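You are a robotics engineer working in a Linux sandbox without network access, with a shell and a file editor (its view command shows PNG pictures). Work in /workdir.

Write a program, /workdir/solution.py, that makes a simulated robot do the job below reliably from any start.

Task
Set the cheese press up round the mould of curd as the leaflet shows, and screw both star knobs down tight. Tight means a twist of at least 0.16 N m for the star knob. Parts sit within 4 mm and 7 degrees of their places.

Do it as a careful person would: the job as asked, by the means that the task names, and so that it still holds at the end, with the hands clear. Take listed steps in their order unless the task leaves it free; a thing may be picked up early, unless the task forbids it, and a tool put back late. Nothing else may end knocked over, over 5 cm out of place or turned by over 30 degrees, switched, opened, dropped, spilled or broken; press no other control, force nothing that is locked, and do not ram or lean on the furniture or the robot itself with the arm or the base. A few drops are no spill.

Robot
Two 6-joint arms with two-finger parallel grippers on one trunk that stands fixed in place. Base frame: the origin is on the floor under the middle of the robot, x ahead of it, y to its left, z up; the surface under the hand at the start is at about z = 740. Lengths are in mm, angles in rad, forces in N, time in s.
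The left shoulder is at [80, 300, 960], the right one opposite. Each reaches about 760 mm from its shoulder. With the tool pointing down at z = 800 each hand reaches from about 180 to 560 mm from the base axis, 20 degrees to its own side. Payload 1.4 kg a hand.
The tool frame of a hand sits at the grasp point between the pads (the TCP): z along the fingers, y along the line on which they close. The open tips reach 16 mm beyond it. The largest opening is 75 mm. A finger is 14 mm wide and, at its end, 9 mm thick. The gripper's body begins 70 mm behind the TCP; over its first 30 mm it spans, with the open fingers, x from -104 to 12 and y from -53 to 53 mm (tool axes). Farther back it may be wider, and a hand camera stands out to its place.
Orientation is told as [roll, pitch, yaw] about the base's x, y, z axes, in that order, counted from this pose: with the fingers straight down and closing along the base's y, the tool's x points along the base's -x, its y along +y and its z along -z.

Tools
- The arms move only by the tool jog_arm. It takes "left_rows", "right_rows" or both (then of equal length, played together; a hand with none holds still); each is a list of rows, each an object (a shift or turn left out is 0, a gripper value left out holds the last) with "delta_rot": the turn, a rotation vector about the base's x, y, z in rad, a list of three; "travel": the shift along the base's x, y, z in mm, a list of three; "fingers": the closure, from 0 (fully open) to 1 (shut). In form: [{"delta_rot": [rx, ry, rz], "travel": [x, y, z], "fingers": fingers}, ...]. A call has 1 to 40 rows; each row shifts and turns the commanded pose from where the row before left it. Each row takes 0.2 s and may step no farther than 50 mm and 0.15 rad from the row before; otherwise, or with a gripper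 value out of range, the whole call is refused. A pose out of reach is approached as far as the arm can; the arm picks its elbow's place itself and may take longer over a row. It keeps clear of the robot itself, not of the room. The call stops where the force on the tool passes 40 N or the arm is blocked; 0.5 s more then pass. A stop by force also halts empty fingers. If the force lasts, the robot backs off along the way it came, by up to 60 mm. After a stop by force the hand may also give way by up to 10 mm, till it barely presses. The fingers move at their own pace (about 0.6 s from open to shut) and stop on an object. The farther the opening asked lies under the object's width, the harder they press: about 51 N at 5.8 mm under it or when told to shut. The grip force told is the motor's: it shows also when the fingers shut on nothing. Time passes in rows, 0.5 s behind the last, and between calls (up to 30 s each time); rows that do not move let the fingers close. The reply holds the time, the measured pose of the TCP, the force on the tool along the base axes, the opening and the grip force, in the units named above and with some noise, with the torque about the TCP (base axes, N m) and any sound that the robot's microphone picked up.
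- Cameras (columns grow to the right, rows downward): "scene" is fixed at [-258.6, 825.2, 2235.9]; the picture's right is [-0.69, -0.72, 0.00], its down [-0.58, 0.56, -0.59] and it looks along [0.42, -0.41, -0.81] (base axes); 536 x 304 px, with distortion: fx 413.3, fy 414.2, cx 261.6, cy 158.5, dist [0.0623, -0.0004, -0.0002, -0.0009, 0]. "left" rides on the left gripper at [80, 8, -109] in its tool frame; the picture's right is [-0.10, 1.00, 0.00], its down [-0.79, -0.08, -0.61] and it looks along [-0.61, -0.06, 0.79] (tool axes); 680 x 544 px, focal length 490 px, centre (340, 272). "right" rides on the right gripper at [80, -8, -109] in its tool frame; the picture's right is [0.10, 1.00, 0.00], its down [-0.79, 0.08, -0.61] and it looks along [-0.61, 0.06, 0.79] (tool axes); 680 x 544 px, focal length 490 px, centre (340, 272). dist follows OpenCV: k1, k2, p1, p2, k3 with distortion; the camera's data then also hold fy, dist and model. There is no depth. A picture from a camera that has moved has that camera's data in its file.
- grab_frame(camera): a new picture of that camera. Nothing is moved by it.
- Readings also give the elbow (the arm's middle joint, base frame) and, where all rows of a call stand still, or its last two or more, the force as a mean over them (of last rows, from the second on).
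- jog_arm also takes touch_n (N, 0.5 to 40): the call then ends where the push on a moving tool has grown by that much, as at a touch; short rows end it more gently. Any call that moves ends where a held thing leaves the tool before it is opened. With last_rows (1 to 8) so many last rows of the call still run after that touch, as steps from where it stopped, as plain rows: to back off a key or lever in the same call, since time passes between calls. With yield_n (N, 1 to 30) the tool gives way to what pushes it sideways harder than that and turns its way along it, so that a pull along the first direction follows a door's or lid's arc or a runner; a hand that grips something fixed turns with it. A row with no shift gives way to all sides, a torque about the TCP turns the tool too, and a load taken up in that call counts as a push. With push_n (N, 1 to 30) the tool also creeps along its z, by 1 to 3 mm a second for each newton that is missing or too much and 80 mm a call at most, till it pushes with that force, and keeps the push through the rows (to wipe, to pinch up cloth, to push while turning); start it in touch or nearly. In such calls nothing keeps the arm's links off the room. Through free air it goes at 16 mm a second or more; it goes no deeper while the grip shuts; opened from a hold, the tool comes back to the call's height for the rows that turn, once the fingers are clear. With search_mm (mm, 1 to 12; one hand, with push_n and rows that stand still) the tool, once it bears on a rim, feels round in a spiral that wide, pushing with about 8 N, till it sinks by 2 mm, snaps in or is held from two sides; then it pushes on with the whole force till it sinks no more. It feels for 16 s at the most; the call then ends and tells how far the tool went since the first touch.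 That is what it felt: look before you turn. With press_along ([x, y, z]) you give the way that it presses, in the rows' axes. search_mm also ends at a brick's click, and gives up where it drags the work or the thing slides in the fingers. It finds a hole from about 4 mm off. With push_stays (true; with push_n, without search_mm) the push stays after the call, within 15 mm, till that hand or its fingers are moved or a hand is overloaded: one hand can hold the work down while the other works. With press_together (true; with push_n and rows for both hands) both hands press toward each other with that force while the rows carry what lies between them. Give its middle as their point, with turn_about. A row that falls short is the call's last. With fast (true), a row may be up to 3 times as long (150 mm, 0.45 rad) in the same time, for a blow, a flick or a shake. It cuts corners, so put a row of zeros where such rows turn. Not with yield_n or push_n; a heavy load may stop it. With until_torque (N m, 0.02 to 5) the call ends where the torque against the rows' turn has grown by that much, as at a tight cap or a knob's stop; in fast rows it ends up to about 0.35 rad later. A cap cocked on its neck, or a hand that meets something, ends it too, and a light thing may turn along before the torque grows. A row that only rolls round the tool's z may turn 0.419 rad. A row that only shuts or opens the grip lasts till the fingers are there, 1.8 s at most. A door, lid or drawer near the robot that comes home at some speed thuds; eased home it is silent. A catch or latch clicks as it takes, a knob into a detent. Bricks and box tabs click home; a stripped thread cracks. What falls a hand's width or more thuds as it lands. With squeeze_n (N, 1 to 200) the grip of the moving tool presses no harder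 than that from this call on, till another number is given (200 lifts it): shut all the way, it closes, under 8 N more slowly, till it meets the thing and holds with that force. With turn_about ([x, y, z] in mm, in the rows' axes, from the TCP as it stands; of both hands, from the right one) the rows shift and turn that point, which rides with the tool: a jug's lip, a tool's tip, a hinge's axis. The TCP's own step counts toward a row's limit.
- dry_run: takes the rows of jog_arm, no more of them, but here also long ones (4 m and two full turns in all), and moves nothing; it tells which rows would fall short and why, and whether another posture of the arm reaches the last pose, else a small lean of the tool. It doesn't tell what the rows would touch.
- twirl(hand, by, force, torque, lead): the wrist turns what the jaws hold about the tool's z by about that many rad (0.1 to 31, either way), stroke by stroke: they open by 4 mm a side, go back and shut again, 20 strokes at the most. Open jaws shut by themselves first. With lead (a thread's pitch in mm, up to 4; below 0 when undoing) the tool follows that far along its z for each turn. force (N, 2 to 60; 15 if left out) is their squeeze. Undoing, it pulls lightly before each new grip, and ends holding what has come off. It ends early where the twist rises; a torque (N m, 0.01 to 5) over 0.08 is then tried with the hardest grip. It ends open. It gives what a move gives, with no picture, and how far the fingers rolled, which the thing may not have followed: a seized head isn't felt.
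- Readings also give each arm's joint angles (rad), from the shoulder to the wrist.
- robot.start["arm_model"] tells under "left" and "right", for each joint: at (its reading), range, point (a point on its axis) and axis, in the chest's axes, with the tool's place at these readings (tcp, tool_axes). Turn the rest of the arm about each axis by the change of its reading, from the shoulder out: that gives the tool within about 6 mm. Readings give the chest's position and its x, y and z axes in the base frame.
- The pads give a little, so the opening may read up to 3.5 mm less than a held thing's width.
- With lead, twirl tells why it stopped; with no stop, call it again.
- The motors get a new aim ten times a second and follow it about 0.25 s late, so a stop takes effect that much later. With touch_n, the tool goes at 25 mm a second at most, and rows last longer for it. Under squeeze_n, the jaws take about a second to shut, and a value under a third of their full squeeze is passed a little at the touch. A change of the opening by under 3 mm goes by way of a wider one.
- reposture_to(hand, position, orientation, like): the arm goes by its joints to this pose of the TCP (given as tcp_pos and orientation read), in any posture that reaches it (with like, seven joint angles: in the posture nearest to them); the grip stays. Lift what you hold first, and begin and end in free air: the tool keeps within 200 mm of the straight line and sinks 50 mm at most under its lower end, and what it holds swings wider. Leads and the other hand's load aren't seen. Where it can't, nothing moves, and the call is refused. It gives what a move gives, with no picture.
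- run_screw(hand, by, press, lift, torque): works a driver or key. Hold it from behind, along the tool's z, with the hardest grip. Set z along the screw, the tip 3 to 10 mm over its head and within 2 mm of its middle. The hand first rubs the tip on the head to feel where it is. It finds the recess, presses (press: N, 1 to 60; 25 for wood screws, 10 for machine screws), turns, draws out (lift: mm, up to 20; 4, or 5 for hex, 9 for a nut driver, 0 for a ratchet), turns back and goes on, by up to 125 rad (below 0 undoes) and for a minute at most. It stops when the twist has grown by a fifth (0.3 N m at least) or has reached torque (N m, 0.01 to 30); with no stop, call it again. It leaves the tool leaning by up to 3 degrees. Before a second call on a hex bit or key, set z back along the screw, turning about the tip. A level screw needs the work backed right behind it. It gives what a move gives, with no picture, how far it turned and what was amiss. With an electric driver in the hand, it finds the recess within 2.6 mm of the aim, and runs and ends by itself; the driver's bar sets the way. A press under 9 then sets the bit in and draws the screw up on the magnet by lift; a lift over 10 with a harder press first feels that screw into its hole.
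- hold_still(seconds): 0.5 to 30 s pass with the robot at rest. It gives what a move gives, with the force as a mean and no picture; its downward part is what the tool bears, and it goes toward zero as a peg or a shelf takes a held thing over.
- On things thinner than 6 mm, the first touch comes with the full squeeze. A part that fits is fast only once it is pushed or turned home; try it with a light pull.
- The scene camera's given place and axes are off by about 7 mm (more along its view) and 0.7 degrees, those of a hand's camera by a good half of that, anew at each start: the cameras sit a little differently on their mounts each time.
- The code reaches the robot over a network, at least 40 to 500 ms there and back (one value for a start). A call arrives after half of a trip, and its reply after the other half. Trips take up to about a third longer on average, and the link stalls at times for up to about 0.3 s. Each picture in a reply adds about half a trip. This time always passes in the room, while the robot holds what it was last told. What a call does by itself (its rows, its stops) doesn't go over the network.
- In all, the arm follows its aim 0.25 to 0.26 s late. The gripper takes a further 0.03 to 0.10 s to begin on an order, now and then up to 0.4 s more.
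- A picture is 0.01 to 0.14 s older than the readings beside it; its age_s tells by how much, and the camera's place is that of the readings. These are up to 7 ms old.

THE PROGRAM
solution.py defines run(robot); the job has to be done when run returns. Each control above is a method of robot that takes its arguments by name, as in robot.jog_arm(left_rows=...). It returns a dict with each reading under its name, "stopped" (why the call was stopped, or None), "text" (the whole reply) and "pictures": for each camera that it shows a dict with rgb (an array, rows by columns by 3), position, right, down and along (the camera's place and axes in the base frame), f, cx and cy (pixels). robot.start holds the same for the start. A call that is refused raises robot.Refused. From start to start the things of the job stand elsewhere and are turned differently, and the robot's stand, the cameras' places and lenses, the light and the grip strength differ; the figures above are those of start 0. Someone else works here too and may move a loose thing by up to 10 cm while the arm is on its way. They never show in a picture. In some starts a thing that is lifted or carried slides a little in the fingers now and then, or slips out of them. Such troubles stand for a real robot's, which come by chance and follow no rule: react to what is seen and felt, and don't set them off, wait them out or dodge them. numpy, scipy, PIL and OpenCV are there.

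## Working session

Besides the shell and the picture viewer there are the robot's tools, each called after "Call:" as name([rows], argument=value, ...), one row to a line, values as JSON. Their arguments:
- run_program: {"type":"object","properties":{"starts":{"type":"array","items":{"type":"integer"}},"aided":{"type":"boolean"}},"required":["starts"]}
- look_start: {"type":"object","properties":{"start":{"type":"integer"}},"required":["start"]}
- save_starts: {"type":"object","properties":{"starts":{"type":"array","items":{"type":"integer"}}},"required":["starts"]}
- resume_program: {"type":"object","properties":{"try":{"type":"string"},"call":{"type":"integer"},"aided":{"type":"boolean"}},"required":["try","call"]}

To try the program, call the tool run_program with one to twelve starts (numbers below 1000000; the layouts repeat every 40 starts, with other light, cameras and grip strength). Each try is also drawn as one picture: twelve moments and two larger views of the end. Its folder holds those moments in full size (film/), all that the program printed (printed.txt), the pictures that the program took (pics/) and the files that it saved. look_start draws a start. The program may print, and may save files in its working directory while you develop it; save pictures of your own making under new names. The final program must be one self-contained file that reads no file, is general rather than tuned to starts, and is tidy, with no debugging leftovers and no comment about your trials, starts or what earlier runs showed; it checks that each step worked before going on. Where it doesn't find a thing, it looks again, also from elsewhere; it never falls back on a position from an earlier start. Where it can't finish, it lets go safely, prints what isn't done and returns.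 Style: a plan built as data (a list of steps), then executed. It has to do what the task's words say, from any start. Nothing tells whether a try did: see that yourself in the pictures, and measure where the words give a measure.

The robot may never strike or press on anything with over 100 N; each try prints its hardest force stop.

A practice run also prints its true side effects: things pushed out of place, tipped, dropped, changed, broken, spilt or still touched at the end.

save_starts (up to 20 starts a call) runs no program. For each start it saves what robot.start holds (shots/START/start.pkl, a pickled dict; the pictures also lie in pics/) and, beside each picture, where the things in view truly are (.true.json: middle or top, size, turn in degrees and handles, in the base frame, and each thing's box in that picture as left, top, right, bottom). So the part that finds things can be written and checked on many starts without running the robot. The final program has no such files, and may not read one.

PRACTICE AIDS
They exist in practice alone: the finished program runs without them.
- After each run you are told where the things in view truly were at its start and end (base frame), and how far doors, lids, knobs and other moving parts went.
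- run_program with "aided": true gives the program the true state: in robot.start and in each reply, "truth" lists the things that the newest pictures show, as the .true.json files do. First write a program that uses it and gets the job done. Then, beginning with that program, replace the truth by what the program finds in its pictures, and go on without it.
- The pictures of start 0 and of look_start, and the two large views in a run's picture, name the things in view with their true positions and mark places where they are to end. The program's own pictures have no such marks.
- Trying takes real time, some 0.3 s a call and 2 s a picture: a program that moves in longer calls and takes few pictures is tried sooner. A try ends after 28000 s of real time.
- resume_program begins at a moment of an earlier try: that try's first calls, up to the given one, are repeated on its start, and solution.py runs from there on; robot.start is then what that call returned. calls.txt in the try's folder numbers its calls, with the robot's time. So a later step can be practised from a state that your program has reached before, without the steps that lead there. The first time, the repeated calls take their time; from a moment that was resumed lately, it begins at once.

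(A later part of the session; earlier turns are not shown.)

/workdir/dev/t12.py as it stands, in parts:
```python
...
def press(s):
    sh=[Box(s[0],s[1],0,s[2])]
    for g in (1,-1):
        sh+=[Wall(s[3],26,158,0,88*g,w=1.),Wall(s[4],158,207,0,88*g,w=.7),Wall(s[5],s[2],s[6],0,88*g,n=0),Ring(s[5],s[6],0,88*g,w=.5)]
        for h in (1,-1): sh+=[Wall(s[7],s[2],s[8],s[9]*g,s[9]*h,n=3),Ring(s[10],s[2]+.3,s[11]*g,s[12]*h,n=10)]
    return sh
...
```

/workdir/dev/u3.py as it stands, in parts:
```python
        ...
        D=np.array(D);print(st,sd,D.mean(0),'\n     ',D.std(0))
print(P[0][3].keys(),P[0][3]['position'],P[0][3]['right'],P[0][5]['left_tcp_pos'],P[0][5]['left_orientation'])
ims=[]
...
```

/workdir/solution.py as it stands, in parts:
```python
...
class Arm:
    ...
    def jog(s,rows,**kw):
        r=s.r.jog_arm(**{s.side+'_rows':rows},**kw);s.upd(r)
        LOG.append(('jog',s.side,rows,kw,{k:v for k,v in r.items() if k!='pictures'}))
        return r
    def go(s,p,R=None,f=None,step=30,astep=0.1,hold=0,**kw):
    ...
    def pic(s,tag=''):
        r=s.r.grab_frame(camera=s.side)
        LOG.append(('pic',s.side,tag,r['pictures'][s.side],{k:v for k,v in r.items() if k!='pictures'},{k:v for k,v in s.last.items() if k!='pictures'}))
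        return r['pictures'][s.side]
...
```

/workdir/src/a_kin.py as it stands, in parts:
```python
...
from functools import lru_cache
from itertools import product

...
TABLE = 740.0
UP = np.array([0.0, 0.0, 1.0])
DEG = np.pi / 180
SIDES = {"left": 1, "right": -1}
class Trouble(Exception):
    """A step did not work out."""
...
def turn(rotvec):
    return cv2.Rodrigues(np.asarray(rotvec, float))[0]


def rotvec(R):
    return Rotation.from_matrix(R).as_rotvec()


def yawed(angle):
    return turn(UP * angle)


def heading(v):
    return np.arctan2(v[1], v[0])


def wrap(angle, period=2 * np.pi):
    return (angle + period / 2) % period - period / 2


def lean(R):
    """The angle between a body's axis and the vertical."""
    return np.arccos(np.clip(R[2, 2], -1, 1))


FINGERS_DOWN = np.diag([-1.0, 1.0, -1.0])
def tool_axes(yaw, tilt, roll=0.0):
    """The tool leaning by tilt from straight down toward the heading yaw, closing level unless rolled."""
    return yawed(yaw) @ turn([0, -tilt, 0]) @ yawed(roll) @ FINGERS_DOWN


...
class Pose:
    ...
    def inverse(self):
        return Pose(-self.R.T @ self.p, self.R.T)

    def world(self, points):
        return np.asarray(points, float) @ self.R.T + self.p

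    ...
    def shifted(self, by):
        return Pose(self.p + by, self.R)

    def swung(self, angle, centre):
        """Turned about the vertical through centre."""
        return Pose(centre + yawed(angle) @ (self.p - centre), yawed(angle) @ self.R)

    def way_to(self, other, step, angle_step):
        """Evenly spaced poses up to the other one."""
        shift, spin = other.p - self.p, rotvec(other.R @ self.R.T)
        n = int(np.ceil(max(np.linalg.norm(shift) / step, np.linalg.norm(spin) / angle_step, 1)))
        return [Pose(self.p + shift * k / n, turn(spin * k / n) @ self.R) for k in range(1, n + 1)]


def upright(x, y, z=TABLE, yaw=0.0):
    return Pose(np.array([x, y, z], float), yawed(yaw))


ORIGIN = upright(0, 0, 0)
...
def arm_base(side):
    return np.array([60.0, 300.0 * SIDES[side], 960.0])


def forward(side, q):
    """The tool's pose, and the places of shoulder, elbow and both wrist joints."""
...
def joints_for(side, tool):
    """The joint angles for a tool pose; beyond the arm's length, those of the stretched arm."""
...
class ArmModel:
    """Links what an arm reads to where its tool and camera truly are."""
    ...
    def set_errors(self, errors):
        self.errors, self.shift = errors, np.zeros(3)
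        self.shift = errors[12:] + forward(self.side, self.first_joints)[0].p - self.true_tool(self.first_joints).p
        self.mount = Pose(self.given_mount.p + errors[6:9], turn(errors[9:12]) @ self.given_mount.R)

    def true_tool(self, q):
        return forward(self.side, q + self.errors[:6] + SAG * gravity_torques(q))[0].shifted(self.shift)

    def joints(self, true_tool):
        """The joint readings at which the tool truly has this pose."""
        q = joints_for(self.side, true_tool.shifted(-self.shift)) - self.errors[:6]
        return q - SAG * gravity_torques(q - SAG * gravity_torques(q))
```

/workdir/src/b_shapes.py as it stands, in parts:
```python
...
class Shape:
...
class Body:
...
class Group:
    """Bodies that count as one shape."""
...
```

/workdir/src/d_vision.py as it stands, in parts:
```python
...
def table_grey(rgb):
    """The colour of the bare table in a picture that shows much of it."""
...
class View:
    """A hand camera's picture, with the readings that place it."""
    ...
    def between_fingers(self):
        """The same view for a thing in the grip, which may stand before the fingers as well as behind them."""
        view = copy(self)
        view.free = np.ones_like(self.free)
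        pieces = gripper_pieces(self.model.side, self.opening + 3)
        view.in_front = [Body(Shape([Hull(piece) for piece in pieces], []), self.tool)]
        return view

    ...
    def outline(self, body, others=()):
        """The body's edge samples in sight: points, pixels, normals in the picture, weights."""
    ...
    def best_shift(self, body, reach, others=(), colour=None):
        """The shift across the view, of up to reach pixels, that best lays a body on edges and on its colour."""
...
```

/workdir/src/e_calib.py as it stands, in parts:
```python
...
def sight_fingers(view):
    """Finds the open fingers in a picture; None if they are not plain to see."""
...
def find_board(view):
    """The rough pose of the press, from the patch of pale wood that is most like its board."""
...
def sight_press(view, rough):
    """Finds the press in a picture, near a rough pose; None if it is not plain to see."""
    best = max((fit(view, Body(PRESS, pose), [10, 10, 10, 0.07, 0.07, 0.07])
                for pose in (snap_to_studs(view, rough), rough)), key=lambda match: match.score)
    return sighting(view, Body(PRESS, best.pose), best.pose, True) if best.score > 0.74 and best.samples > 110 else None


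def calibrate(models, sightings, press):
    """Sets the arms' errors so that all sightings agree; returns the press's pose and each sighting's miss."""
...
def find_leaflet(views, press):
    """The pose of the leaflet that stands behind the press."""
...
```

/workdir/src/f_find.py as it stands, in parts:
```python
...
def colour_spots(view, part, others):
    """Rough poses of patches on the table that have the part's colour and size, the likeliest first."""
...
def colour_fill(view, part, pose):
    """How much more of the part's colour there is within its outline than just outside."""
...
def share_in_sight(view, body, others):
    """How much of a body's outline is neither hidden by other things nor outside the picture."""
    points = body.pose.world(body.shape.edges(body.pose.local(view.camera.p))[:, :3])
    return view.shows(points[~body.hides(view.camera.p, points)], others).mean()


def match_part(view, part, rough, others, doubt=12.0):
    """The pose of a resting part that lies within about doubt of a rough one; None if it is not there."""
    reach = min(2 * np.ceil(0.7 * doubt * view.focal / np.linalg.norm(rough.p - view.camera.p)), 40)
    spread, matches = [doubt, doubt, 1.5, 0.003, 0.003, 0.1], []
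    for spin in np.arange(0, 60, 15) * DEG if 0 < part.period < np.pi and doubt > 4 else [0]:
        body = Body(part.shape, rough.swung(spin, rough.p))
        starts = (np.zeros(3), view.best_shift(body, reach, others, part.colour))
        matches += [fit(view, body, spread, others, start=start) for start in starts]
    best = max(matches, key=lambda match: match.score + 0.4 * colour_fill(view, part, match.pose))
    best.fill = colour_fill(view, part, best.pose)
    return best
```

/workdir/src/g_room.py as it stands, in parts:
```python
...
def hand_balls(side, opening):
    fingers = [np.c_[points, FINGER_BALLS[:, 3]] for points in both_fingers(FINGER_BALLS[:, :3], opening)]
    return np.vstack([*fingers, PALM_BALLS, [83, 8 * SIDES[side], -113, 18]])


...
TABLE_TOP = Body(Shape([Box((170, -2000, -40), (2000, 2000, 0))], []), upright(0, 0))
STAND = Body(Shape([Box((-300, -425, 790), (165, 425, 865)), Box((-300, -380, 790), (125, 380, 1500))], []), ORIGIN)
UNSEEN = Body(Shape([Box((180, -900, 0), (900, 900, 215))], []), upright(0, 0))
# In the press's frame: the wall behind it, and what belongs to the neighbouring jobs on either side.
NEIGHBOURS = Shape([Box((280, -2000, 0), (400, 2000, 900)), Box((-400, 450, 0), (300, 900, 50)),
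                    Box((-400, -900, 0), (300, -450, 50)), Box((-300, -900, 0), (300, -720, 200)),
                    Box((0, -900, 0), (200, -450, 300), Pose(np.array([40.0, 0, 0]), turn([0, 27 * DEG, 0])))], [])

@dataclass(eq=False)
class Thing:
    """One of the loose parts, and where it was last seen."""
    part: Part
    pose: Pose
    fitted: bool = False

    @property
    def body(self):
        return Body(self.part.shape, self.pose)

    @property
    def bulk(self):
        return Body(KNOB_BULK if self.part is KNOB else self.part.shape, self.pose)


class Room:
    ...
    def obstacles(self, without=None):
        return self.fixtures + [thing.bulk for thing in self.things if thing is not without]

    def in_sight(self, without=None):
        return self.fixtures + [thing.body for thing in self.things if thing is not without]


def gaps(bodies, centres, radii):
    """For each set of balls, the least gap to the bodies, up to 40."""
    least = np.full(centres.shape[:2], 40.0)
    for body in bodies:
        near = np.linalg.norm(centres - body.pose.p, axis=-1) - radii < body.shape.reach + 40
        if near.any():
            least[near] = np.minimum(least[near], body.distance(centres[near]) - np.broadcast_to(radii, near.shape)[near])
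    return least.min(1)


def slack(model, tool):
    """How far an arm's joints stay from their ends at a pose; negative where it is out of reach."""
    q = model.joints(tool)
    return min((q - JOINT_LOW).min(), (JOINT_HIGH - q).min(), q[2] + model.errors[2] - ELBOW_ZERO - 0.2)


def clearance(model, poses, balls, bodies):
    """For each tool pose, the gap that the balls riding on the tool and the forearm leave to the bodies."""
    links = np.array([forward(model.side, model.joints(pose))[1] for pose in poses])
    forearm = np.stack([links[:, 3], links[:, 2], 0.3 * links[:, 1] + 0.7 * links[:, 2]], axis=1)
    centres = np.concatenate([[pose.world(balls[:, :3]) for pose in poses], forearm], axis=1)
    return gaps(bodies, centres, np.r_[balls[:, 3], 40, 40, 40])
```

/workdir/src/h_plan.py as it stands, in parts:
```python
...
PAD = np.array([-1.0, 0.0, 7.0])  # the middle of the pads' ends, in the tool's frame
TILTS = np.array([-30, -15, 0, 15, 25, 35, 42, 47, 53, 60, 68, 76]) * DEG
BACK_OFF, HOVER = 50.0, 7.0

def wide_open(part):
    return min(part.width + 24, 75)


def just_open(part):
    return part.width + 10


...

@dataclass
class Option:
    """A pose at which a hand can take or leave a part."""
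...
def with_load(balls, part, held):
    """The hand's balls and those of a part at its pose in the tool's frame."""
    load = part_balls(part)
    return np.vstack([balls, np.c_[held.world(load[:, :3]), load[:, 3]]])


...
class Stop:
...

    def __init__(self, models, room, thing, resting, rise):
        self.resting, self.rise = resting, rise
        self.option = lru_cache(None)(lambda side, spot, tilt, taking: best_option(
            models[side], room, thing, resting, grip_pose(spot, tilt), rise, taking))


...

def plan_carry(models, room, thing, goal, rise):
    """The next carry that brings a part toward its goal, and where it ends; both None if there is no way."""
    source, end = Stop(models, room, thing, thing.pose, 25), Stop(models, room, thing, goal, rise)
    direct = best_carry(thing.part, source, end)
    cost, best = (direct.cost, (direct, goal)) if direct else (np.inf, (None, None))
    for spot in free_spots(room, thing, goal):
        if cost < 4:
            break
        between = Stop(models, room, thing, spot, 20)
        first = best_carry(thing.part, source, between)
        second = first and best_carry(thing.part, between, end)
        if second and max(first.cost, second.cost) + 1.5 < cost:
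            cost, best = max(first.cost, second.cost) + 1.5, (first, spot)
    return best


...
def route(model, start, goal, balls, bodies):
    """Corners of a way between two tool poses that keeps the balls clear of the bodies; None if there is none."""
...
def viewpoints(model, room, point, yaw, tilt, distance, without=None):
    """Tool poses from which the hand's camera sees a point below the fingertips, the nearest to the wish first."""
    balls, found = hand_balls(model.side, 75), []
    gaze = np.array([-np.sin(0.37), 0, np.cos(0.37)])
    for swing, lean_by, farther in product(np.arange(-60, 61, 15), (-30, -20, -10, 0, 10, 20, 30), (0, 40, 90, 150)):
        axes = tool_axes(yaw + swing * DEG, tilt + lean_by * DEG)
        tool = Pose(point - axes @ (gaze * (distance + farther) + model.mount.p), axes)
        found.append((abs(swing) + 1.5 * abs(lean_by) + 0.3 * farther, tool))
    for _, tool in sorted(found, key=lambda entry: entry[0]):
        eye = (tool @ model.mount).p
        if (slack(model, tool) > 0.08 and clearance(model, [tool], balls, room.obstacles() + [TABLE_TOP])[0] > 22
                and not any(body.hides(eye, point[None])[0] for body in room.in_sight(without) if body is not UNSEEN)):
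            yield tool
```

View /workdir/dev/m1.png

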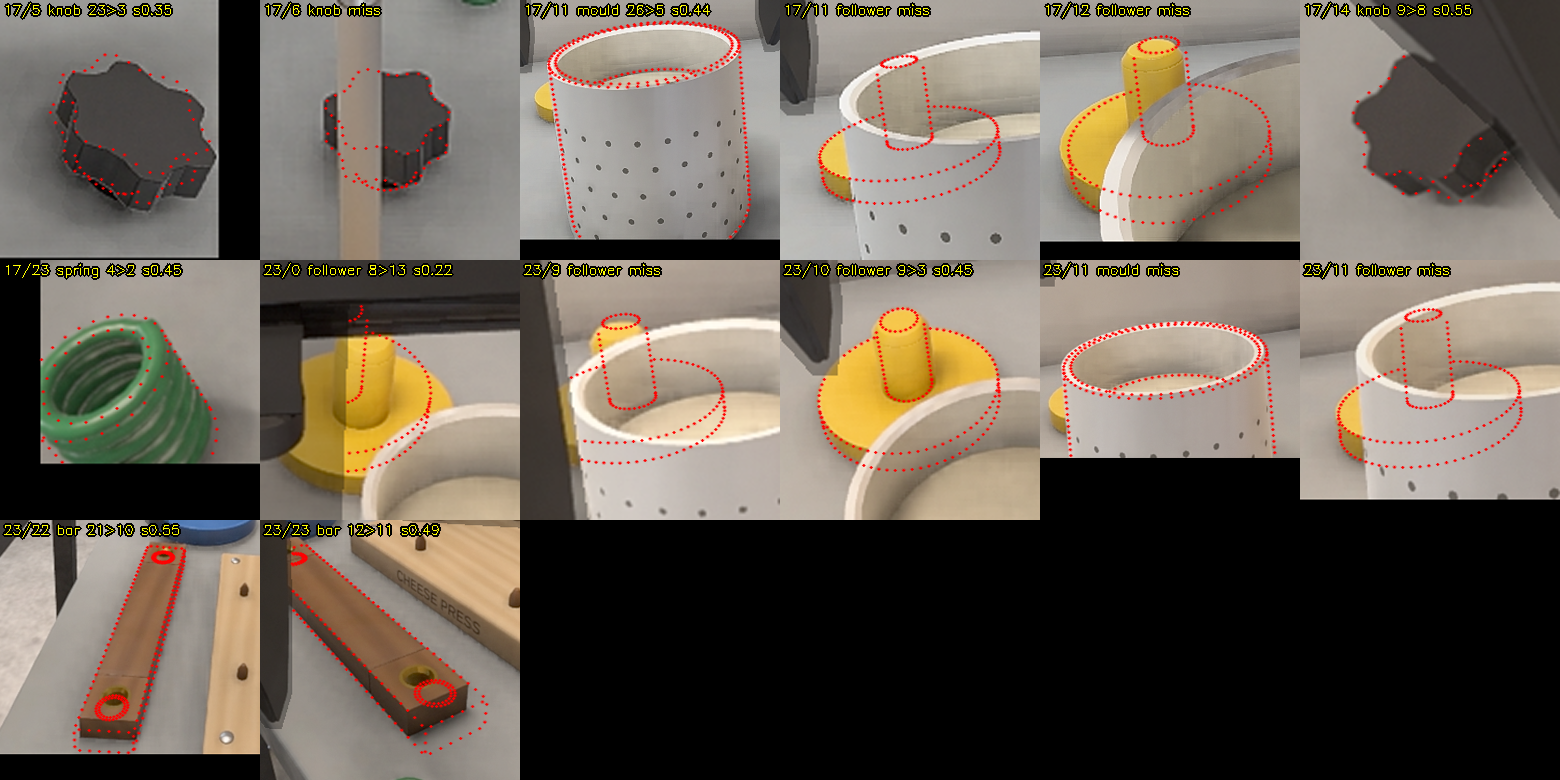

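```bash
cd /workdir; python - <<'E'
p='src/f_find.py';s=open(p).read()
old=s[s.index('def match_part('):]
new='''def match_part(view, part, rough, others, doubt=12.0):
    """The pose of a resting part that lies within about doubt of a rough one; None if it is not there."""
    reach = min(2 * np.ceil(0.7 * doubt * view.focal / np.linalg.norm(rough.p - view.camera.p)), 40)
    spread, matches, guesses = [doubt, doubt, 1.5, 0.003, 0.003, 0.1], [], [rough]
    if part is BAR:
        guesses += [rough @ upright(doubt * k, 0, 0) for k in (-1.3, -0.65, 0.65, 1.3)]
    elif part.period and doubt > 4:
        guesses += [rough.swung(spin * DEG, rough.p) for spin in (-15, 15, 30)]
    for guess in guesses:
        body = Body(part.shape, guess)
        starts = (np.zeros(3), view.best_shift(body, reach, others, part.colour))
        matches += [fit(view, body, spread, others, start=start) for start in starts]
    fill, best = max(((colour_fill(view, part, match.pose), match) for match in matches),
                     key=lambda entry: entry[1].score + 0.4 * entry[0])
    return best.pose if best.score > 0.42 and best.score + (0.4 if part is MOULD else fill) > 1 else None
'''
s=s.replace(old,new);open(p,'w').write(s)

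p='src/g_room.py';s=open(p).read()
s=s.replace('''    pose: Pose
    fitted: bool = False
''','''    pose: Pose
    doubt: float = 1.0
    fitted: bool = False
''')
s=s.replace('''    def in_sight(self, without=None):
        return self.fixtures + [thing.body for thing in self.things if thing is not without]
''','''    def in_sight(self, without=None):
        return self.fixtures[1:] + [thing.body for thing in self.things if thing is not without]

    def loose(self, part):
        return [thing for thing in self.things if thing.part is part and not thing.fitted]

    def assembly(self):
        return [Body(PRESS, self.press)] + [thing.body for thing in self.things if thing.fitted]

    def is_free(self, part, pose):
        """Whether a part could lie there without being inside something larger."""
        bodies = self.fixtures + [thing.bulk for thing in self.things if thing.part.radius >= part.radius]
        return gaps(bodies, pose.world([[[0, 0, part.height / 2]]]), np.zeros(1))[0] > min(part.radius, 18) / 2

    def update(self, view, part):
        """Brings the loose things of one kind up to date with a picture."""
        def doubt_at(pose, others):
            share = share_in_sight(view, Body(part.shape, pose), others)
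            distance = np.linalg.norm(pose.p - view.camera.p)
            return distance / 120 / share ** 2 if share > 0.45 and distance < 560 else None

        for thing in self.loose(part):
            others = self.in_sight(thing)
            doubt = doubt_at(thing.pose, others)
            pose = doubt and match_part(view, part, thing.pose, others, min(4 + 1.5 * thing.doubt, 12))
            if pose and (doubt < 1.3 * thing.doubt or np.linalg.norm(pose.p - thing.pose.p) > 2 * doubt):
                thing.pose, thing.doubt = pose, doubt
            elif doubt and not pose and doubt < 4:
                self.things.remove(thing)
        for spot in colour_spots(view, part, self.in_sight()):
            doubt = self.is_free(part, spot) and doubt_at(spot, self.in_sight())
            pose = doubt and match_part(view, part, spot, self.in_sight())
            if pose and self.is_free(part, pose):
                self.things.append(Thing(part, pose, doubt))
''')
open(p,'w').write(s)
p='src/h_plan.py';s=open(p).read()
s=s.replace("BACK_OFF, HOVER = 50.0, 7.0","BACK_OFF, HOVER = 50.0, 12.0").replace(" for body in room.in_sight(without) if body is not UNSEEN))"," for body in room.in_sight(without)\n                            if body is not UNSEEN))")
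open(p,'w').write(s)
E
cat > src/i_hand.py <<'E'


# ---------------------------------------------------------------- one arm

class Hand:
    """An arm with its gripper and camera. Its poses are those that the tool truly has."""

    def __init__(self, robot, side, room):
        self.robot, self.side, self.room = robot, side, room
        self.note(robot.start)
        self.model = ArmModel(side, self.joints)
        self.grey = table_grey(robot.start["pictures"][side]["rgb"])
        self.load = self.held = None  # the thing in the grip, and its pose in the tool's frame
        self.rest = Pose(np.array([330, 390 * SIDES[side], 1010.0]), tool_axes(0, 20 * DEG))

    def note(self, reply):
        axes = Rotation.from_euler("xyz", reply[self.side + "_orientation"]).as_matrix() @ FINGERS_DOWN
        self.reading = Pose(np.array(reply[self.side + "_tcp_pos"], float), axes)
        self.joints, self.opening = joints_for(self.side, self.reading), reply[self.side + "_gripper_width"]

    @property
    def pose(self):
        return self.model.true_tool(self.joints)

    def view_of(self, picture):
        return View(picture, self.model, self.joints, self.opening, self.grey)

    def look(self):
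        return self.view_of(self.robot.grab_frame(camera=self.side)["pictures"][self.side])

    def jog(self, rows, **options):
        """Plays rows; returns why they were stopped, if they were."""
        for first in range(0, len(rows), 40):
            reply = self.robot.jog_arm(**{self.side + "_rows": rows[first:first + 40]}, **options)
            self.note(reply)
            if reply["stopped"]:
                return reply["stopped"]
        return None

    def rows(self, corners, step, angle_step, since=None):
        """Rows through the corners. They count from where the tool is, which makes up for its lag, or from since."""
        def aim(pose):
            return forward(self.side, self.model.joints(pose))[0]

        rows, here = [], since or self.pose
        for corner in corners:
            aims = [aim(pose) for pose in [here, *here.way_to(corner, step, angle_step)]]
            rows += [{"travel": (b.p - a.p).tolist(), "delta_rot": rotvec(b.R @ a.R.T).tolist()}
                     for a, b in zip(aims, aims[1:])] + [{}]
            here = corner
        return rows

    def push(self, *corners, step=30, angle_step=0.11, since=None, opening=None, **options):
        """Moves through the corners; returns why it stopped early, if it did."""
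        rows = self.rows(corners, step, angle_step, since)
        if opening is not None:
            rows[0]["fingers"] = 1 - opening / 75
        return self.jog(rows, **options)

    def move(self, *corners, **options):
        stopped = self.push(*corners, **options)
        if stopped:
            raise Trouble(f"the {self.side} hand was stopped: {stopped}")

    def settle(self, pose, within=0.8):
        for _ in range(3):
            if np.linalg.norm(pose.p - self.pose.p) > within:
                self.move(pose)

    def open_to(self, opening, **options):
        return self.jog([{"fingers": 1 - opening / 75}, {}], **options)

    def travel(self, goal, opening=None):
        """Takes the hand and its load to a pose by a way that touches nothing."""
        balls = hand_balls(self.side, self.opening)
        if self.load:
            balls = with_load(balls, self.load.part, self.held)
        corners = route(self.model, self.pose, goal, balls, self.room.obstacles(self.load) + [TABLE_TOP])
        if not corners:
            raise Trouble(f"the {self.side} hand has no clear way")
        self.move(*corners, step=25 if self.load else 38)
        if opening is not None and abs(opening - self.opening) > 1:
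            self.open_to(opening)

    def look_at(self, point, yaw, tilt, distance, without=None):
        """A view of a point, as near as may be from the wished direction; None if the arm has none."""
        for tool in islice(viewpoints(self.model, self.room, point, yaw, tilt, distance, without), 3):
            try:
                self.travel(tool, 75)
                return self.look()
            except Trouble:
                continue
        return None

    def park(self):
        if np.linalg.norm(self.pose.p - self.rest.p) > 30:
            self.travel(self.rest)
E
sed -i 's/^from itertools import product/from itertools import islice, product/' src/a_kin.py
cat > src/j_job.py <<'E'


# ---------------------------------------------------------------- the job

@dataclass
class Step:
    """One part goes to its place, given in the press's frame."""
    part: Part
    seat: float  # the height of its underside when it is home
    entry: float  # the height from which on it is guided
    at: tuple = (0, 0)
    on: Part = None  # the part that it is centred on, if that is not the press itself
    yaw: float = 0.0

    def __str__(self):
        return self.part.name + {0: "", 1: " on the left rod", -1: " on the right rod"}[np.sign(self.at[1])]


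PLAN = [
    Step(TRAY, seat=19.5, entry=34),
    Step(MOULD, seat=23.5, entry=43, on=TRAY),
    Step(FOLLOWER, seat=74.5, entry=102, on=MOULD),
    Step(BLOCK, seat=100, entry=121, on=FOLLOWER),
    Step(BAR, seat=142, entry=ROD_TOP, yaw=90 * DEG),
    *[Step(SPRING, seat=160, entry=ROD_TOP, at=at) for at in RODS],
    *[Step(COLLAR, seat=192, entry=ROD_TOP, at=at) for at in RODS],
    *[Step(KNOB, seat=205, entry=ROD_TOP, at=at) for at in RODS],
]
PARTS = (MOULD, TRAY, BAR, FOLLOWER, BLOCK, KNOB, COLLAR, SPRING)
# Heading toward the robot's middle (degrees), tilt (degrees) and distance
PRESS_VIEWS = [(35, 20, 420), (0, 20, 380), (65, 10, 360), (35, 40, 350), (20, 0, 350), (70, 30, 400), (50, 25, 470)]
# Points of the table in the press's frame, y toward the hand's own side
SURVEY = [(-60, 200), (110, 230), (110, 360), (-70, 360), (-150, 40)]


def tool_for(hand, near, goal):
    """The tool pose, turned about like near, that holds the load upright at goal."""
    axes = near.R @ hand.held.R
    yaw = heading(turn(np.cross(axes[:, 2], UP)) @ axes[:, 0])
    if hand.load.part is BAR:
        yaw += wrap(heading(goal.R[:, 0]) - yaw, np.pi)
    return Pose(goal.p, yawed(yaw)) @ hand.held.inverse()


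class Job:
    def __init__(self, robot):
        self.robot, self.room = robot, Room()
        self.hands = {side: Hand(robot, side, self.room) for side in SIDES}
        self.models = {side: hand.model for side, hand in self.hands.items()}

    def use(self, side):
        """The hand of one side, with the other one out of its way."""
        for hand in self.hands.values():
            if hand.side != side:
                hand.park()
        return self.hands[side]

    # ---- finding things

    def get_bearings(self):
        """Finds the press and the leaflet, and calibrates both arms on the press."""
        room, models, sightings = self.room, list(self.models.values()), []
        first_views = {side: hand.view_of(self.robot.start["pictures"][side]) for side, hand in self.hands.items()}
        for hand in self.hands.values():
            hand.move(Pose(hand.pose.p + UP * 115, tool_axes(heading(-hand.pose.R[:, 0]), 18 * DEG)))
        for side in SIDES:
            hand, count = self.use(side), 0
            fingers = [sight_fingers(first_views[side])]
            for yaw, tilt, distance in PRESS_VIEWS:
                middle = room.press.p if room.press else np.array([480, 0, TABLE])
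                view = count < 5 and hand.look_at(middle + UP * 22, -SIDES[side] * yaw * DEG, tilt * DEG, distance)
                if view:
                    fingers += [sight_fingers(view)] if sum(map(bool, fingers)) < 2 else []
                    view.place()
                    rough = find_board(view) or room.press
                    seen = rough and sight_press(view, rough)
                    if seen:
                        sightings, count = sightings + [seen] + [found for found in fingers if found
                                                                 and found not in sightings], count + 1
                        room.press, misses = calibrate(models, sightings, room.press or rough)
            if count < 3 or not any(fingers):
                raise Trouble(f"the {side} camera did not find the press and its own fingers")
        room.press = calibrate(models, [seen for seen, miss in zip(sightings, misses) if miss < 3.5], room.press)[0]
        views = [seen.view for seen in sightings if seen.of_press]
        for view in views:
            view.place()
        frontal = sorted(views, key=lambda view: -view.camera.R[0, 2])[:3]
        room.fixtures = [STAND, Body(PRESS, room.press), Body(NEIGHBOURS, room.press),
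                         Body(LEAFLET, find_leaflet(frontal, room.press))]
        for view in views[::2]:
            self.scan(view)

    def missing(self, part):
        return sum(step.part is part for step in PLAN) - sum(thing.part is part for thing in self.room.things)

    def scan(self, view):
        for part in PARTS:
            if self.missing(part) > 0 or self.room.loose(part):
                self.room.update(view, part)

    def survey(self, done=lambda: False, swing=0.0):
        """Looks over the table on both sides of the press, from above all that may stand there."""
        for side in sorted(SIDES, key=lambda side: -np.linalg.norm(self.hands[side].pose.p - self.hands[side].rest.p)):
            for x, y in SURVEY:
                if not done():
                    point = self.room.press.world([x, y * SIDES[side], 20])
                    self.room.fixtures.append(UNSEEN_PARTS)
                    try:
                        view = self.use(side).look_at(point, heading(point - arm_base(side)) + swing, 5 * DEG, 330)
                    finally:
                        self.room.fixtures.pop()
                    if view:
                        self.scan(view)

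    def find(self, step):
        """The loose thing for a step, freshly measured from close by."""
        place = self.room.press.world([*step.at, 0])
        for attempt in range(4):
            if not self.room.loose(step.part):
                self.survey(lambda: self.room.loose(step.part), (0, 40, -40, 0)[attempt] * DEG)
            if self.room.loose(step.part):
                thing = min(self.room.loose(step.part),
                            key=lambda thing: thing.doubt * 20 - np.sign(step.at[1]) * thing.pose.p[1])
                side = "left" if thing.pose.p[1] + 0.3 * place[1] > 0 else "right"
                view = self.use(side).look_at(thing.pose.p + UP * step.part.height / 2,
                                              heading(thing.pose.p - arm_base(side)), 5 * DEG,
                                              220 + step.part.radius, thing)
                if view:
                    self.scan(view)
                if thing in self.room.things:
                    return thing
        raise Trouble(f"no {step.part.name} was found")

    # ---- handling things

    def take(self, hand, thing, option):
        """Grips a thing and lifts it clear of the table."""
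        part, on_part = thing.part, thing.pose.inverse() @ option.tool
        hand.travel(option.tool.shifted(option.way_out), wide_open(part))
        for doubt in (7, 3):
            pose = match_part(hand.look().between_fingers(), part, thing.pose, self.room.in_sight(thing), doubt)
            if not pose or np.linalg.norm(pose.p - thing.pose.p) > 9:
                hand.move(option.tool.shifted(option.way_out))
                raise Trouble(f"the {part.name} is not where it was")
            thing.pose = pose
            tool = Pose((pose @ on_part).p, yawed(heading(pose.R[:, 0])) @ on_part.R)
            if np.linalg.norm(tool.p - hand.pose.p) > 20:
                hand.move(tool.shifted(0.7 * option.way_out), tool, step=10)
            hand.settle(tool, 1.2)
        hand.open_to(0)
        if abs(hand.opening - part.width) > 5:
            hand.open_to(wide_open(part))
            hand.move(option.tool.shifted(option.way_out))
            raise Trouble(f"the fingers missed the {part.name}")
        hand.load, hand.held = thing, hand.pose.inverse() @ thing.pose
        hand.move(hand.pose.shifted(UP * 25), step=10)

    def sight_load(self, hand, view):
        """Measures how the load sits in the fingers."""
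        body, others = Body(hand.load.part.shape, view.tool @ hand.held), self.room.in_sight(hand.load)
        frame = Pose(view.tool.world(PAD), view.tool.R)
        match = max((fit(view, body, [4, 2, 4, 0.03, 0.06, 0.03], others, frame, start=start)
                     for start in (np.zeros(3), view.best_shift(body, 30, others))), key=lambda match: match.score)
        if match.score > 0.4:
            hand.held = view.tool.inverse() @ match.pose

    def sight_assembly(self, hand, view):
        """How the press appears to be moved in a view, which is how far the arm's model is off there."""
        load = [Body(hand.load.part.shape, view.tool @ hand.held)] if hand.load else []
        match = fit(view, Body(Group(self.room.assembly()), ORIGIN), [1.5, 1.5, 1.5, 0.005, 0.005, 0.005], load,
                    view.camera, blurs=(6, 4, 2.5, 1.5, 1, 1))
        return match.pose if match.score > 0.35 else ORIGIN

    def put(self, hand, goal, rise, option):
        """Lines the load up over goal, lowers it by rise and lets go."""
        hand.travel(tool_for(hand, option.tool, goal).shifted(UP * (rise + HOVER)))
        for height in (6, 3):
            view = hand.look().between_fingers()
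            self.sight_load(hand, view)
            tool = tool_for(hand, option.tool, self.sight_assembly(hand, view) @ goal)
            hand.move(tool.shifted(UP * (rise + height)))
        hand.move(tool.shifted(UP * (rise + 1)))
        hand.push(tool.shifted(-UP * 8), step=4, touch_n=8)
        thing, hand.load = hand.load, None
        thing.pose = hand.pose @ hand.held
        hand.open_to(just_open(thing.part))
        hand.move(hand.pose.shifted(option.way_out), step=12)

    def confirm(self, hand, thing):
        view = hand.look().between_fingers()
        match = fit(view, thing.body, [3, 3, 3, 0.03, 0.03, 0.03 if thing.part.period else 1e-3], self.room.in_sight(thing))
        thing.pose = self.sight_assembly(hand, view).inverse() @ match.pose

    def goal_of(self, step):
        goal = self.room.press @ upright(*step.at, step.seat, step.yaw)
        for thing in self.room.things:
            if thing.fitted and thing.part is step.on:
                goal.p[:2] = thing.pose.p[:2]
        return goal

    def do(self, step):
        goal, rise = self.goal_of(step), step.entry - step.seat
        for _ in range(4):
            thing = self.find(step)
            carry, end = plan_carry(self.models, self.room, thing, goal, rise + HOVER)
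            if not carry:
                raise Trouble(f"no hand can bring the {step.part.name} to its place")
            hand = self.use(carry.side)
            self.take(hand, thing, carry.take)
            self.put(hand, end, rise if end is goal else 8, carry.leave)
            if end is goal:
                self.confirm(hand, thing)
                thing.fitted = True
                return


def run(robot):
    job = Job(robot)
    job.get_bearings()
    job.survey()
    for step in PLAN:
        job.do(step)
E
python - <<'E'
p='/workdir/src/g_room.py';s=open(p).read()
s=s.replace("# In the press's frame","UNSEEN_PARTS = Body(Shape([Box((180, -900, 0), (900, 900, 80))], []), upright(0, 0))\n# In the press's frame")
s=s.replace('''        return self.fixtures[1:] + [thing.body for thing in self.things if thing is not without]''','''        fixtures = [body for body in self.fixtures if body.shape is PRESS or body.shape is LEAFLET]
        return fixtures + [thing.body for thing in self.things if thing is not without]''')
open(p,'w').write(s)
p='/workdir/src/h_plan.py';s=open(p).read()
s=s.replace(" for body in room.in_sight(without)\n                            if body is not UNSEEN))"," for body in room.in_sight(without)))")
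open(p,'w').write(s)
p='/workdir/src/e_calib.py';s=open(p).read()
s=s.replace("@dataclass\nclass Sighting","@dataclass(eq=False)\nclass Sighting")
open(p,'w').write(s)
E
cat > dev/suffix.py <<'E'


# ================= development only
import pickle, time, traceback, os
np.set_printoptions(linewidth=200, suppress=True, precision=1)
TAP = None
class Tap:
    def __init__(s, robot, n=0):
        s.r, s.start, s.Refused, s.n, s.log = robot, robot.start, robot.Refused, n, [('start', {}, robot.start)]
    def __getattr__(s, name):
        def call(**kw):
            r = getattr(s.r, name)(**kw); s.n += 1; s.log.append((name, kw, r)); s.last = r
            return r
        return call
LINES = []
def say(*a):
    LINES.append(f'[{TAP.n}] ' + ' '.join(str(x) for x in a))
def ps(p): return f"{p.p.round(1)} y{heading(p.R[:,0])/DEG:.1f} l{lean(p.R)/DEG:.1f}"
def draw(v, bodies, crop=340, pad=30, gamma=.7):
    img = (255*(v.rgb[:, :, ::-1]/255.)**gamma).astype(np.uint8)
    U = [v.outline(b, o)[1] for b, o in bodies]; o = np.zeros(2); z = 0.5
    if crop and U and len(U[0]):
        lo, hi = U[0].min(0), U[0].max(0); r = int((hi-lo).max()/2+pad); o = ((lo+hi)/2-r).round(); z = crop/(2*r)
        img = cv2.warpAffine(img, np.array([[1, 0, -o[0]], [0, 1, -o[1]]]), (2*r, 2*r))
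    img = cv2.resize(img, None, fx=z, fy=z, interpolation=cv2.INTER_CUBIC if z > 1 else cv2.INTER_AREA)
    for k, uu in enumerate(U):
        for u in uu: cv2.circle(img, tuple((((u-o+.5)*z-.5)*16).round().astype(int).tolist()), 12, [(0, 0, 255), (0, 200, 0), (255, 0, 255)][min(k, 2)], -1, cv2.LINE_AA, 4)
    return img[::-1, ::-1].copy()
def shot(v, tag, bodies, **kw):
    os.makedirs('ov', exist_ok=True); cv2.imwrite(f'ov/{TAP.n:03d}_{tag}.png', draw(v, bodies, **kw))
def patch(owner, name):
    def deco(f):
        old = owner[name] if isinstance(owner, dict) else getattr(owner, name)
        new = lambda *a, **k: f(old, *a, **k)
        if isinstance(owner, dict): owner[name] = new
        else: setattr(owner, name, new)
    return deco
@patch(View, '__init__')
def _(old, s, pic, *a): old(s, pic, *a); s.rgb = pic['rgb']
@patch(Hand, 'push')
def _(old, s, *c, **k):
    r = old(s, *c, **k); d = TAP.last
    say('  mv', s.side[0], len(c), c[-1].p.round(0), 'err', s.pose.p-c[-1].p, rotvec(s.pose.R@c[-1].R.T)/DEG, 'F', d[s.side+'_wrist_force'], 'w', s.opening, r or '', 'OUT' if 'out of reach' in d['text'] else '')
    return r
@patch(Hand, 'open_to')
def _(old, s, o, **k):
    r = old(s, o, **k); say('  open', s.side[0], o, '->', s.opening, TAP.last[s.side+'_finger_force'], r or ''); return r
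LASTFIT = []
@patch(globals(), 'fit')
def _(old, *a, **k):
    m = old(*a, **k); LASTFIT.append(m); del LASTFIT[:-30]; return m
@patch(globals(), 'match_part')
def _(old, v, part, rough, others, *a):
    LASTFIT.clear(); p = old(v, part, rough, others, *a)
    if v.in_front:
        b = max(LASTFIT, key=lambda m: m.score)
        say(' match', part.name, p and ps(p), 'shift', b.pose.p-rough.p, f'{b.score:.2f} {colour_fill(v,part,b.pose):.2f}'); shot(v, 'match', [(Body(part.shape, p or b.pose), others)])
    return p
@patch(globals(), 'plan_carry')
def _(old, m, room, th, goal, rise):
    t0 = time.time(); c, e = old(m, room, th, goal, rise)
    say('plan', th.part.name, ps(th.pose), c and f"{c.side} tilt {np.arctan2(c.grip.R[0,2],-c.grip.R[2,2])/DEG:.0f} cost {c.cost:.1f} yaw {heading(c.take.tool.R[:,1])/DEG-90:.0f}>{heading(c.leave.tool.R[:,1])/DEG-90:.0f}", 'direct' if e is goal else e and ps(e), f'{time.time()-t0:.0f}s')
    return c, e
@patch(Job, 'sight_load')
def _(old, s, hand, v, *a):
    LASTFIT.clear(); h = hand.held; r = old(s, hand, v, *a)
    say(' load', 'shift', hand.held.p-h.p, 'turn', rotvec(hand.held.R@h.R.T)/DEG, f'{max(m.score for m in LASTFIT):.2f}')
    shot(v, 'load', [(Body(hand.load.part.shape, v.tool@hand.held), s.room.in_sight(hand.load))]); return r
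@patch(Job, 'sight_assembly')
def _(old, s, hand, v, *a):
    LASTFIT.clear(); r = old(s, hand, v, *a); m = LASTFIT[-1]
    say(' assembly', r.world(v.tool.p)-v.tool.p, f'{m.score:.2f} n{m.samples}')
    load = [Body(hand.load.part.shape, v.tool@hand.held)] if hand.load else []
    shot(v, 'assembly', [(Body(Group(s.room.assembly()), r), load)]+[(b, []) for b in load], crop=560, pad=60); return r
@patch(Job, 'confirm')
def _(old, s, hand, th, *a):
    p = th.pose
    try: return old(s, hand, th, *a)
    finally: say('confirm', th.part.name, 'left', ps(s.room.press.inverse()@p), 'seen', ps(s.room.press.inverse()@th.pose))
@patch(Job, 'scan')
def _(old, s, v):
    t0 = time.time(); old(s, v)
    say(' scan', f'{time.time()-t0:.0f}s', ' '.join(f"{t.part.name.split()[-1][:4]}({t.pose.p[0]:.0f},{t.pose.p[1]:.0f})~{t.doubt:.0f}" for t in s.room.things if not t.fitted))
    shot(v, 'scan', [(t.body, s.room.in_sight(t)) for t in s.room.things], crop=0)
@patch(Trouble, '__init__')
def _(old, s, *a): old(s, *a); say('TROUBLE', *a)
def pk(p): return p and (p.p, p.R)
def unpk(t): return t and Pose(*t)
def keep(job, k):
    r = job.room
    pickle.dump(dict(n=TAP.n, k=k, press=pk(r.press), leaf=pk(r.fixtures[3].pose), things=[(t.part.name, pk(t.pose), t.doubt, t.fitted) for t in r.things],
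        hands={sd: (h.model.first_joints, h.model.errors, h.grey) for sd, h in job.hands.items()}, reply={a: b for a, b in next((e[2] for e in TAP.log[::-1] if 'left_tcp_pos' in e[2])).items() if a != 'pictures'}), open(f'state{k}.pkl', 'wb'))
    say('STATE', k)
def restore(robot, st):
    class R: start = dict(st['reply'], pictures={sd: dict(rgb=np.full((8, 8, 3), 150)) for sd in SIDES})
    job = Job(R); job.robot = robot; r = job.room; r.press = unpk(st['press'])
    r.fixtures = [STAND, Body(PRESS, r.press), Body(NEIGHBOURS, r.press), Body(LEAFLET, unpk(st['leaf']))]
    r.things = [Thing([p for p in PARTS if p.name == n][0], unpk(p), d, f) for n, p, d, f in st['things']]
    for sd, h in job.hands.items():
        h.robot = robot; h.model.first_joints, e, h.grey = st['hands'][sd]; h.model.set_errors(e)
    robot.log[0] = ('start', {}, st['reply'])
    return job
@patch(Job, 'do')
def _(old, s, step):
    k = [i for i, x in enumerate(PLAN) if x is step][0]
    keep(s, k)
    if k >= STOP: raise KeyboardInterrupt
    return old(s, step)
real_run = run
def run(robot):
    global TAP
    st = RESUME and pickle.loads(RESUME)
    TAP = Tap(robot, st['n'] if st else 0); t0 = time.process_time()
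    try:
        if st:
            job = restore(TAP, st)
            if 'experiment' in globals(): experiment(job)
            else:
                for step in PLAN[st['k']:]: job.do(step)
        else: real_run(TAP)
    except KeyboardInterrupt: pass
    except BaseException: say(traceback.format_exc()); print(traceback.format_exc()[-700:])
    open('lines.txt', 'w').write('\n'.join(LINES)+'\n')
    pickle.dump([(a, b, dict(c, pictures={k: {x: y for x, y in p.items() if x != 'rgb'} for k, p in (c.get('pictures') or {}).items()})) for a, b, c in TAP.log], open('log.pkl', 'wb'))
    print('calls', TAP.n, 'cpu', round(time.process_time()-t0), 'troubles', [l for l in LINES if 'TROUBLE' in l])
E
cat > dev/mk.py <<'E'
"""mk.py [stop=N] [resume=runs/xxx/stateK.pkl] [exp=file] [final]"""
import sys,glob,pickle
a=dict(x.split('=') if '=' in x else (x,1) for x in sys.argv[1:])
s=''.join(open(f).read() for f in sorted(glob.glob('/workdir/src/*.py')))
if 'final' not in a:
    r=open(a['resume'],'rb').read() if 'resume' in a else None
    s+=f"\nSTOP={a.get('stop',99)}\nRESUME={r!r}\n"+open('/workdir/dev/suffix.py').read()+(open(a['exp']).read() if 'exp' in a else '')
    if r: print('resume at call',pickle.loads(r)['n'])
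compile(s,'solution.py','exec');open(a.get('out','/workdir/solution.py'),'w').write(s)
E
python dev/mk.py stop=2; python -c "import solution"; python -m pyflakes solution.py 2>&1 | head
```

```text
python3.13: No module named pyflakes
```

Call:
run_program(starts=[17])

```text
start 17: the program ran to its end; ended at 194 s after 68 calls; force stops 0; side effects: none; picture: runs/008_start17/film.png
truly, at the start (base frame, mm): whey tray middle [346.0, 228.0, 751.0], turned -88.0 degrees; curd mould middle [508.0, 314.0, 779.0], turned -157.0 degrees; press follower middle [635.0, 360.0, 763.0], turned 142.0 degrees; pusher block middle [355.0, 404.0, 761.0], turned 41.0 degrees; pressure bar middle [309.0, 32.0, 749.0], turned -95.0 degrees; press spring middle [309.0, -180.0, 756.0], turned -12.0 degrees; brass collar middle [368.0, -249.0, 748.0], turned -36.0 degrees; press spring middle [463.0, -232.0, 756.0], turned -160.0 degrees; brass collar middle [335.0, -109.0, 748.0], turned -5.0 degrees; star knob middle [473.0, -135.0, 754.0], turned 70.0 degrees; star knob middle [383.0, -171.0, 754.0], turned -144.0 degrees; press leaflet middle [642.0, -142.0, 873.0], turned -90.0 degrees; separator leaflet middle [597.0, -630.0, 873.0], turned -90.0 degrees; linen tray middle [288.0, 702.0, 758.0], turned -90.0 degrees
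truly, at the end (base frame, mm): whey tray middle [435.0, 43.0, 781.0], turned -119.0 degrees; curd mould middle [455.0, 397.0, 779.0], turned -155.0 degrees; press follower middle [635.0, 360.0, 763.0], turned 142.0 degrees; pusher block middle [355.0, 404.0, 761.0], turned 41.0 degrees; pressure bar middle [309.0, 32.0, 749.0], turned -95.0 degrees; press spring middle [309.0, -180.0, 756.0], turned -12.0 degrees; brass collar middle [368.0, -249.0, 748.0], turned -36.0 degrees; press spring middle [463.0, -232.0, 756.0], turned -160.0 degrees; brass collar middle [335.0, -109.0, 748.0], turned -5.0 degrees; star knob middle [473.0, -135.0, 754.0], turned 70.0 degrees; star knob middle [383.0, -171.0, 754.0], turned -144.0 degrees; separator leaflet middle [597.0, -630.0, 873.0], turned -90.0 degrees; press leaflet middle [642.0, -142.0, 873.0], turned -90.0 degrees
Traceback (most recent call last):
  File "solution.py", line 1580, in run
    else: real_run(TAP)
          ~~~~~~~~^^^^^
  File "solution.py", line 1457, in run
    job.do(step)
    ~~~~~~^^^^^^
  File "solution.py", line 1494, in <lambda>
    new = lambda *a, **k: f(old, *a, **k)
                          ~^^^^^^^^^^^^^^
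  File "solution.py", line 1568, in _
    return old(s, step)
  File "solution.py", line 1444, in do
    self.take(hand, thing, carry.take)
    ~~~~~~~~~^^^^^^^^^^^^^^^^^^^^^^^^^
  File "solution.py", line 1379, in take
    raise Trouble(f"the {part.name} is not where it was")
<run_path>.Trouble: the mould is not where it was

calls 68 cpu 89 troubles ['[68] TROUBLE the mould is not where it was']
```

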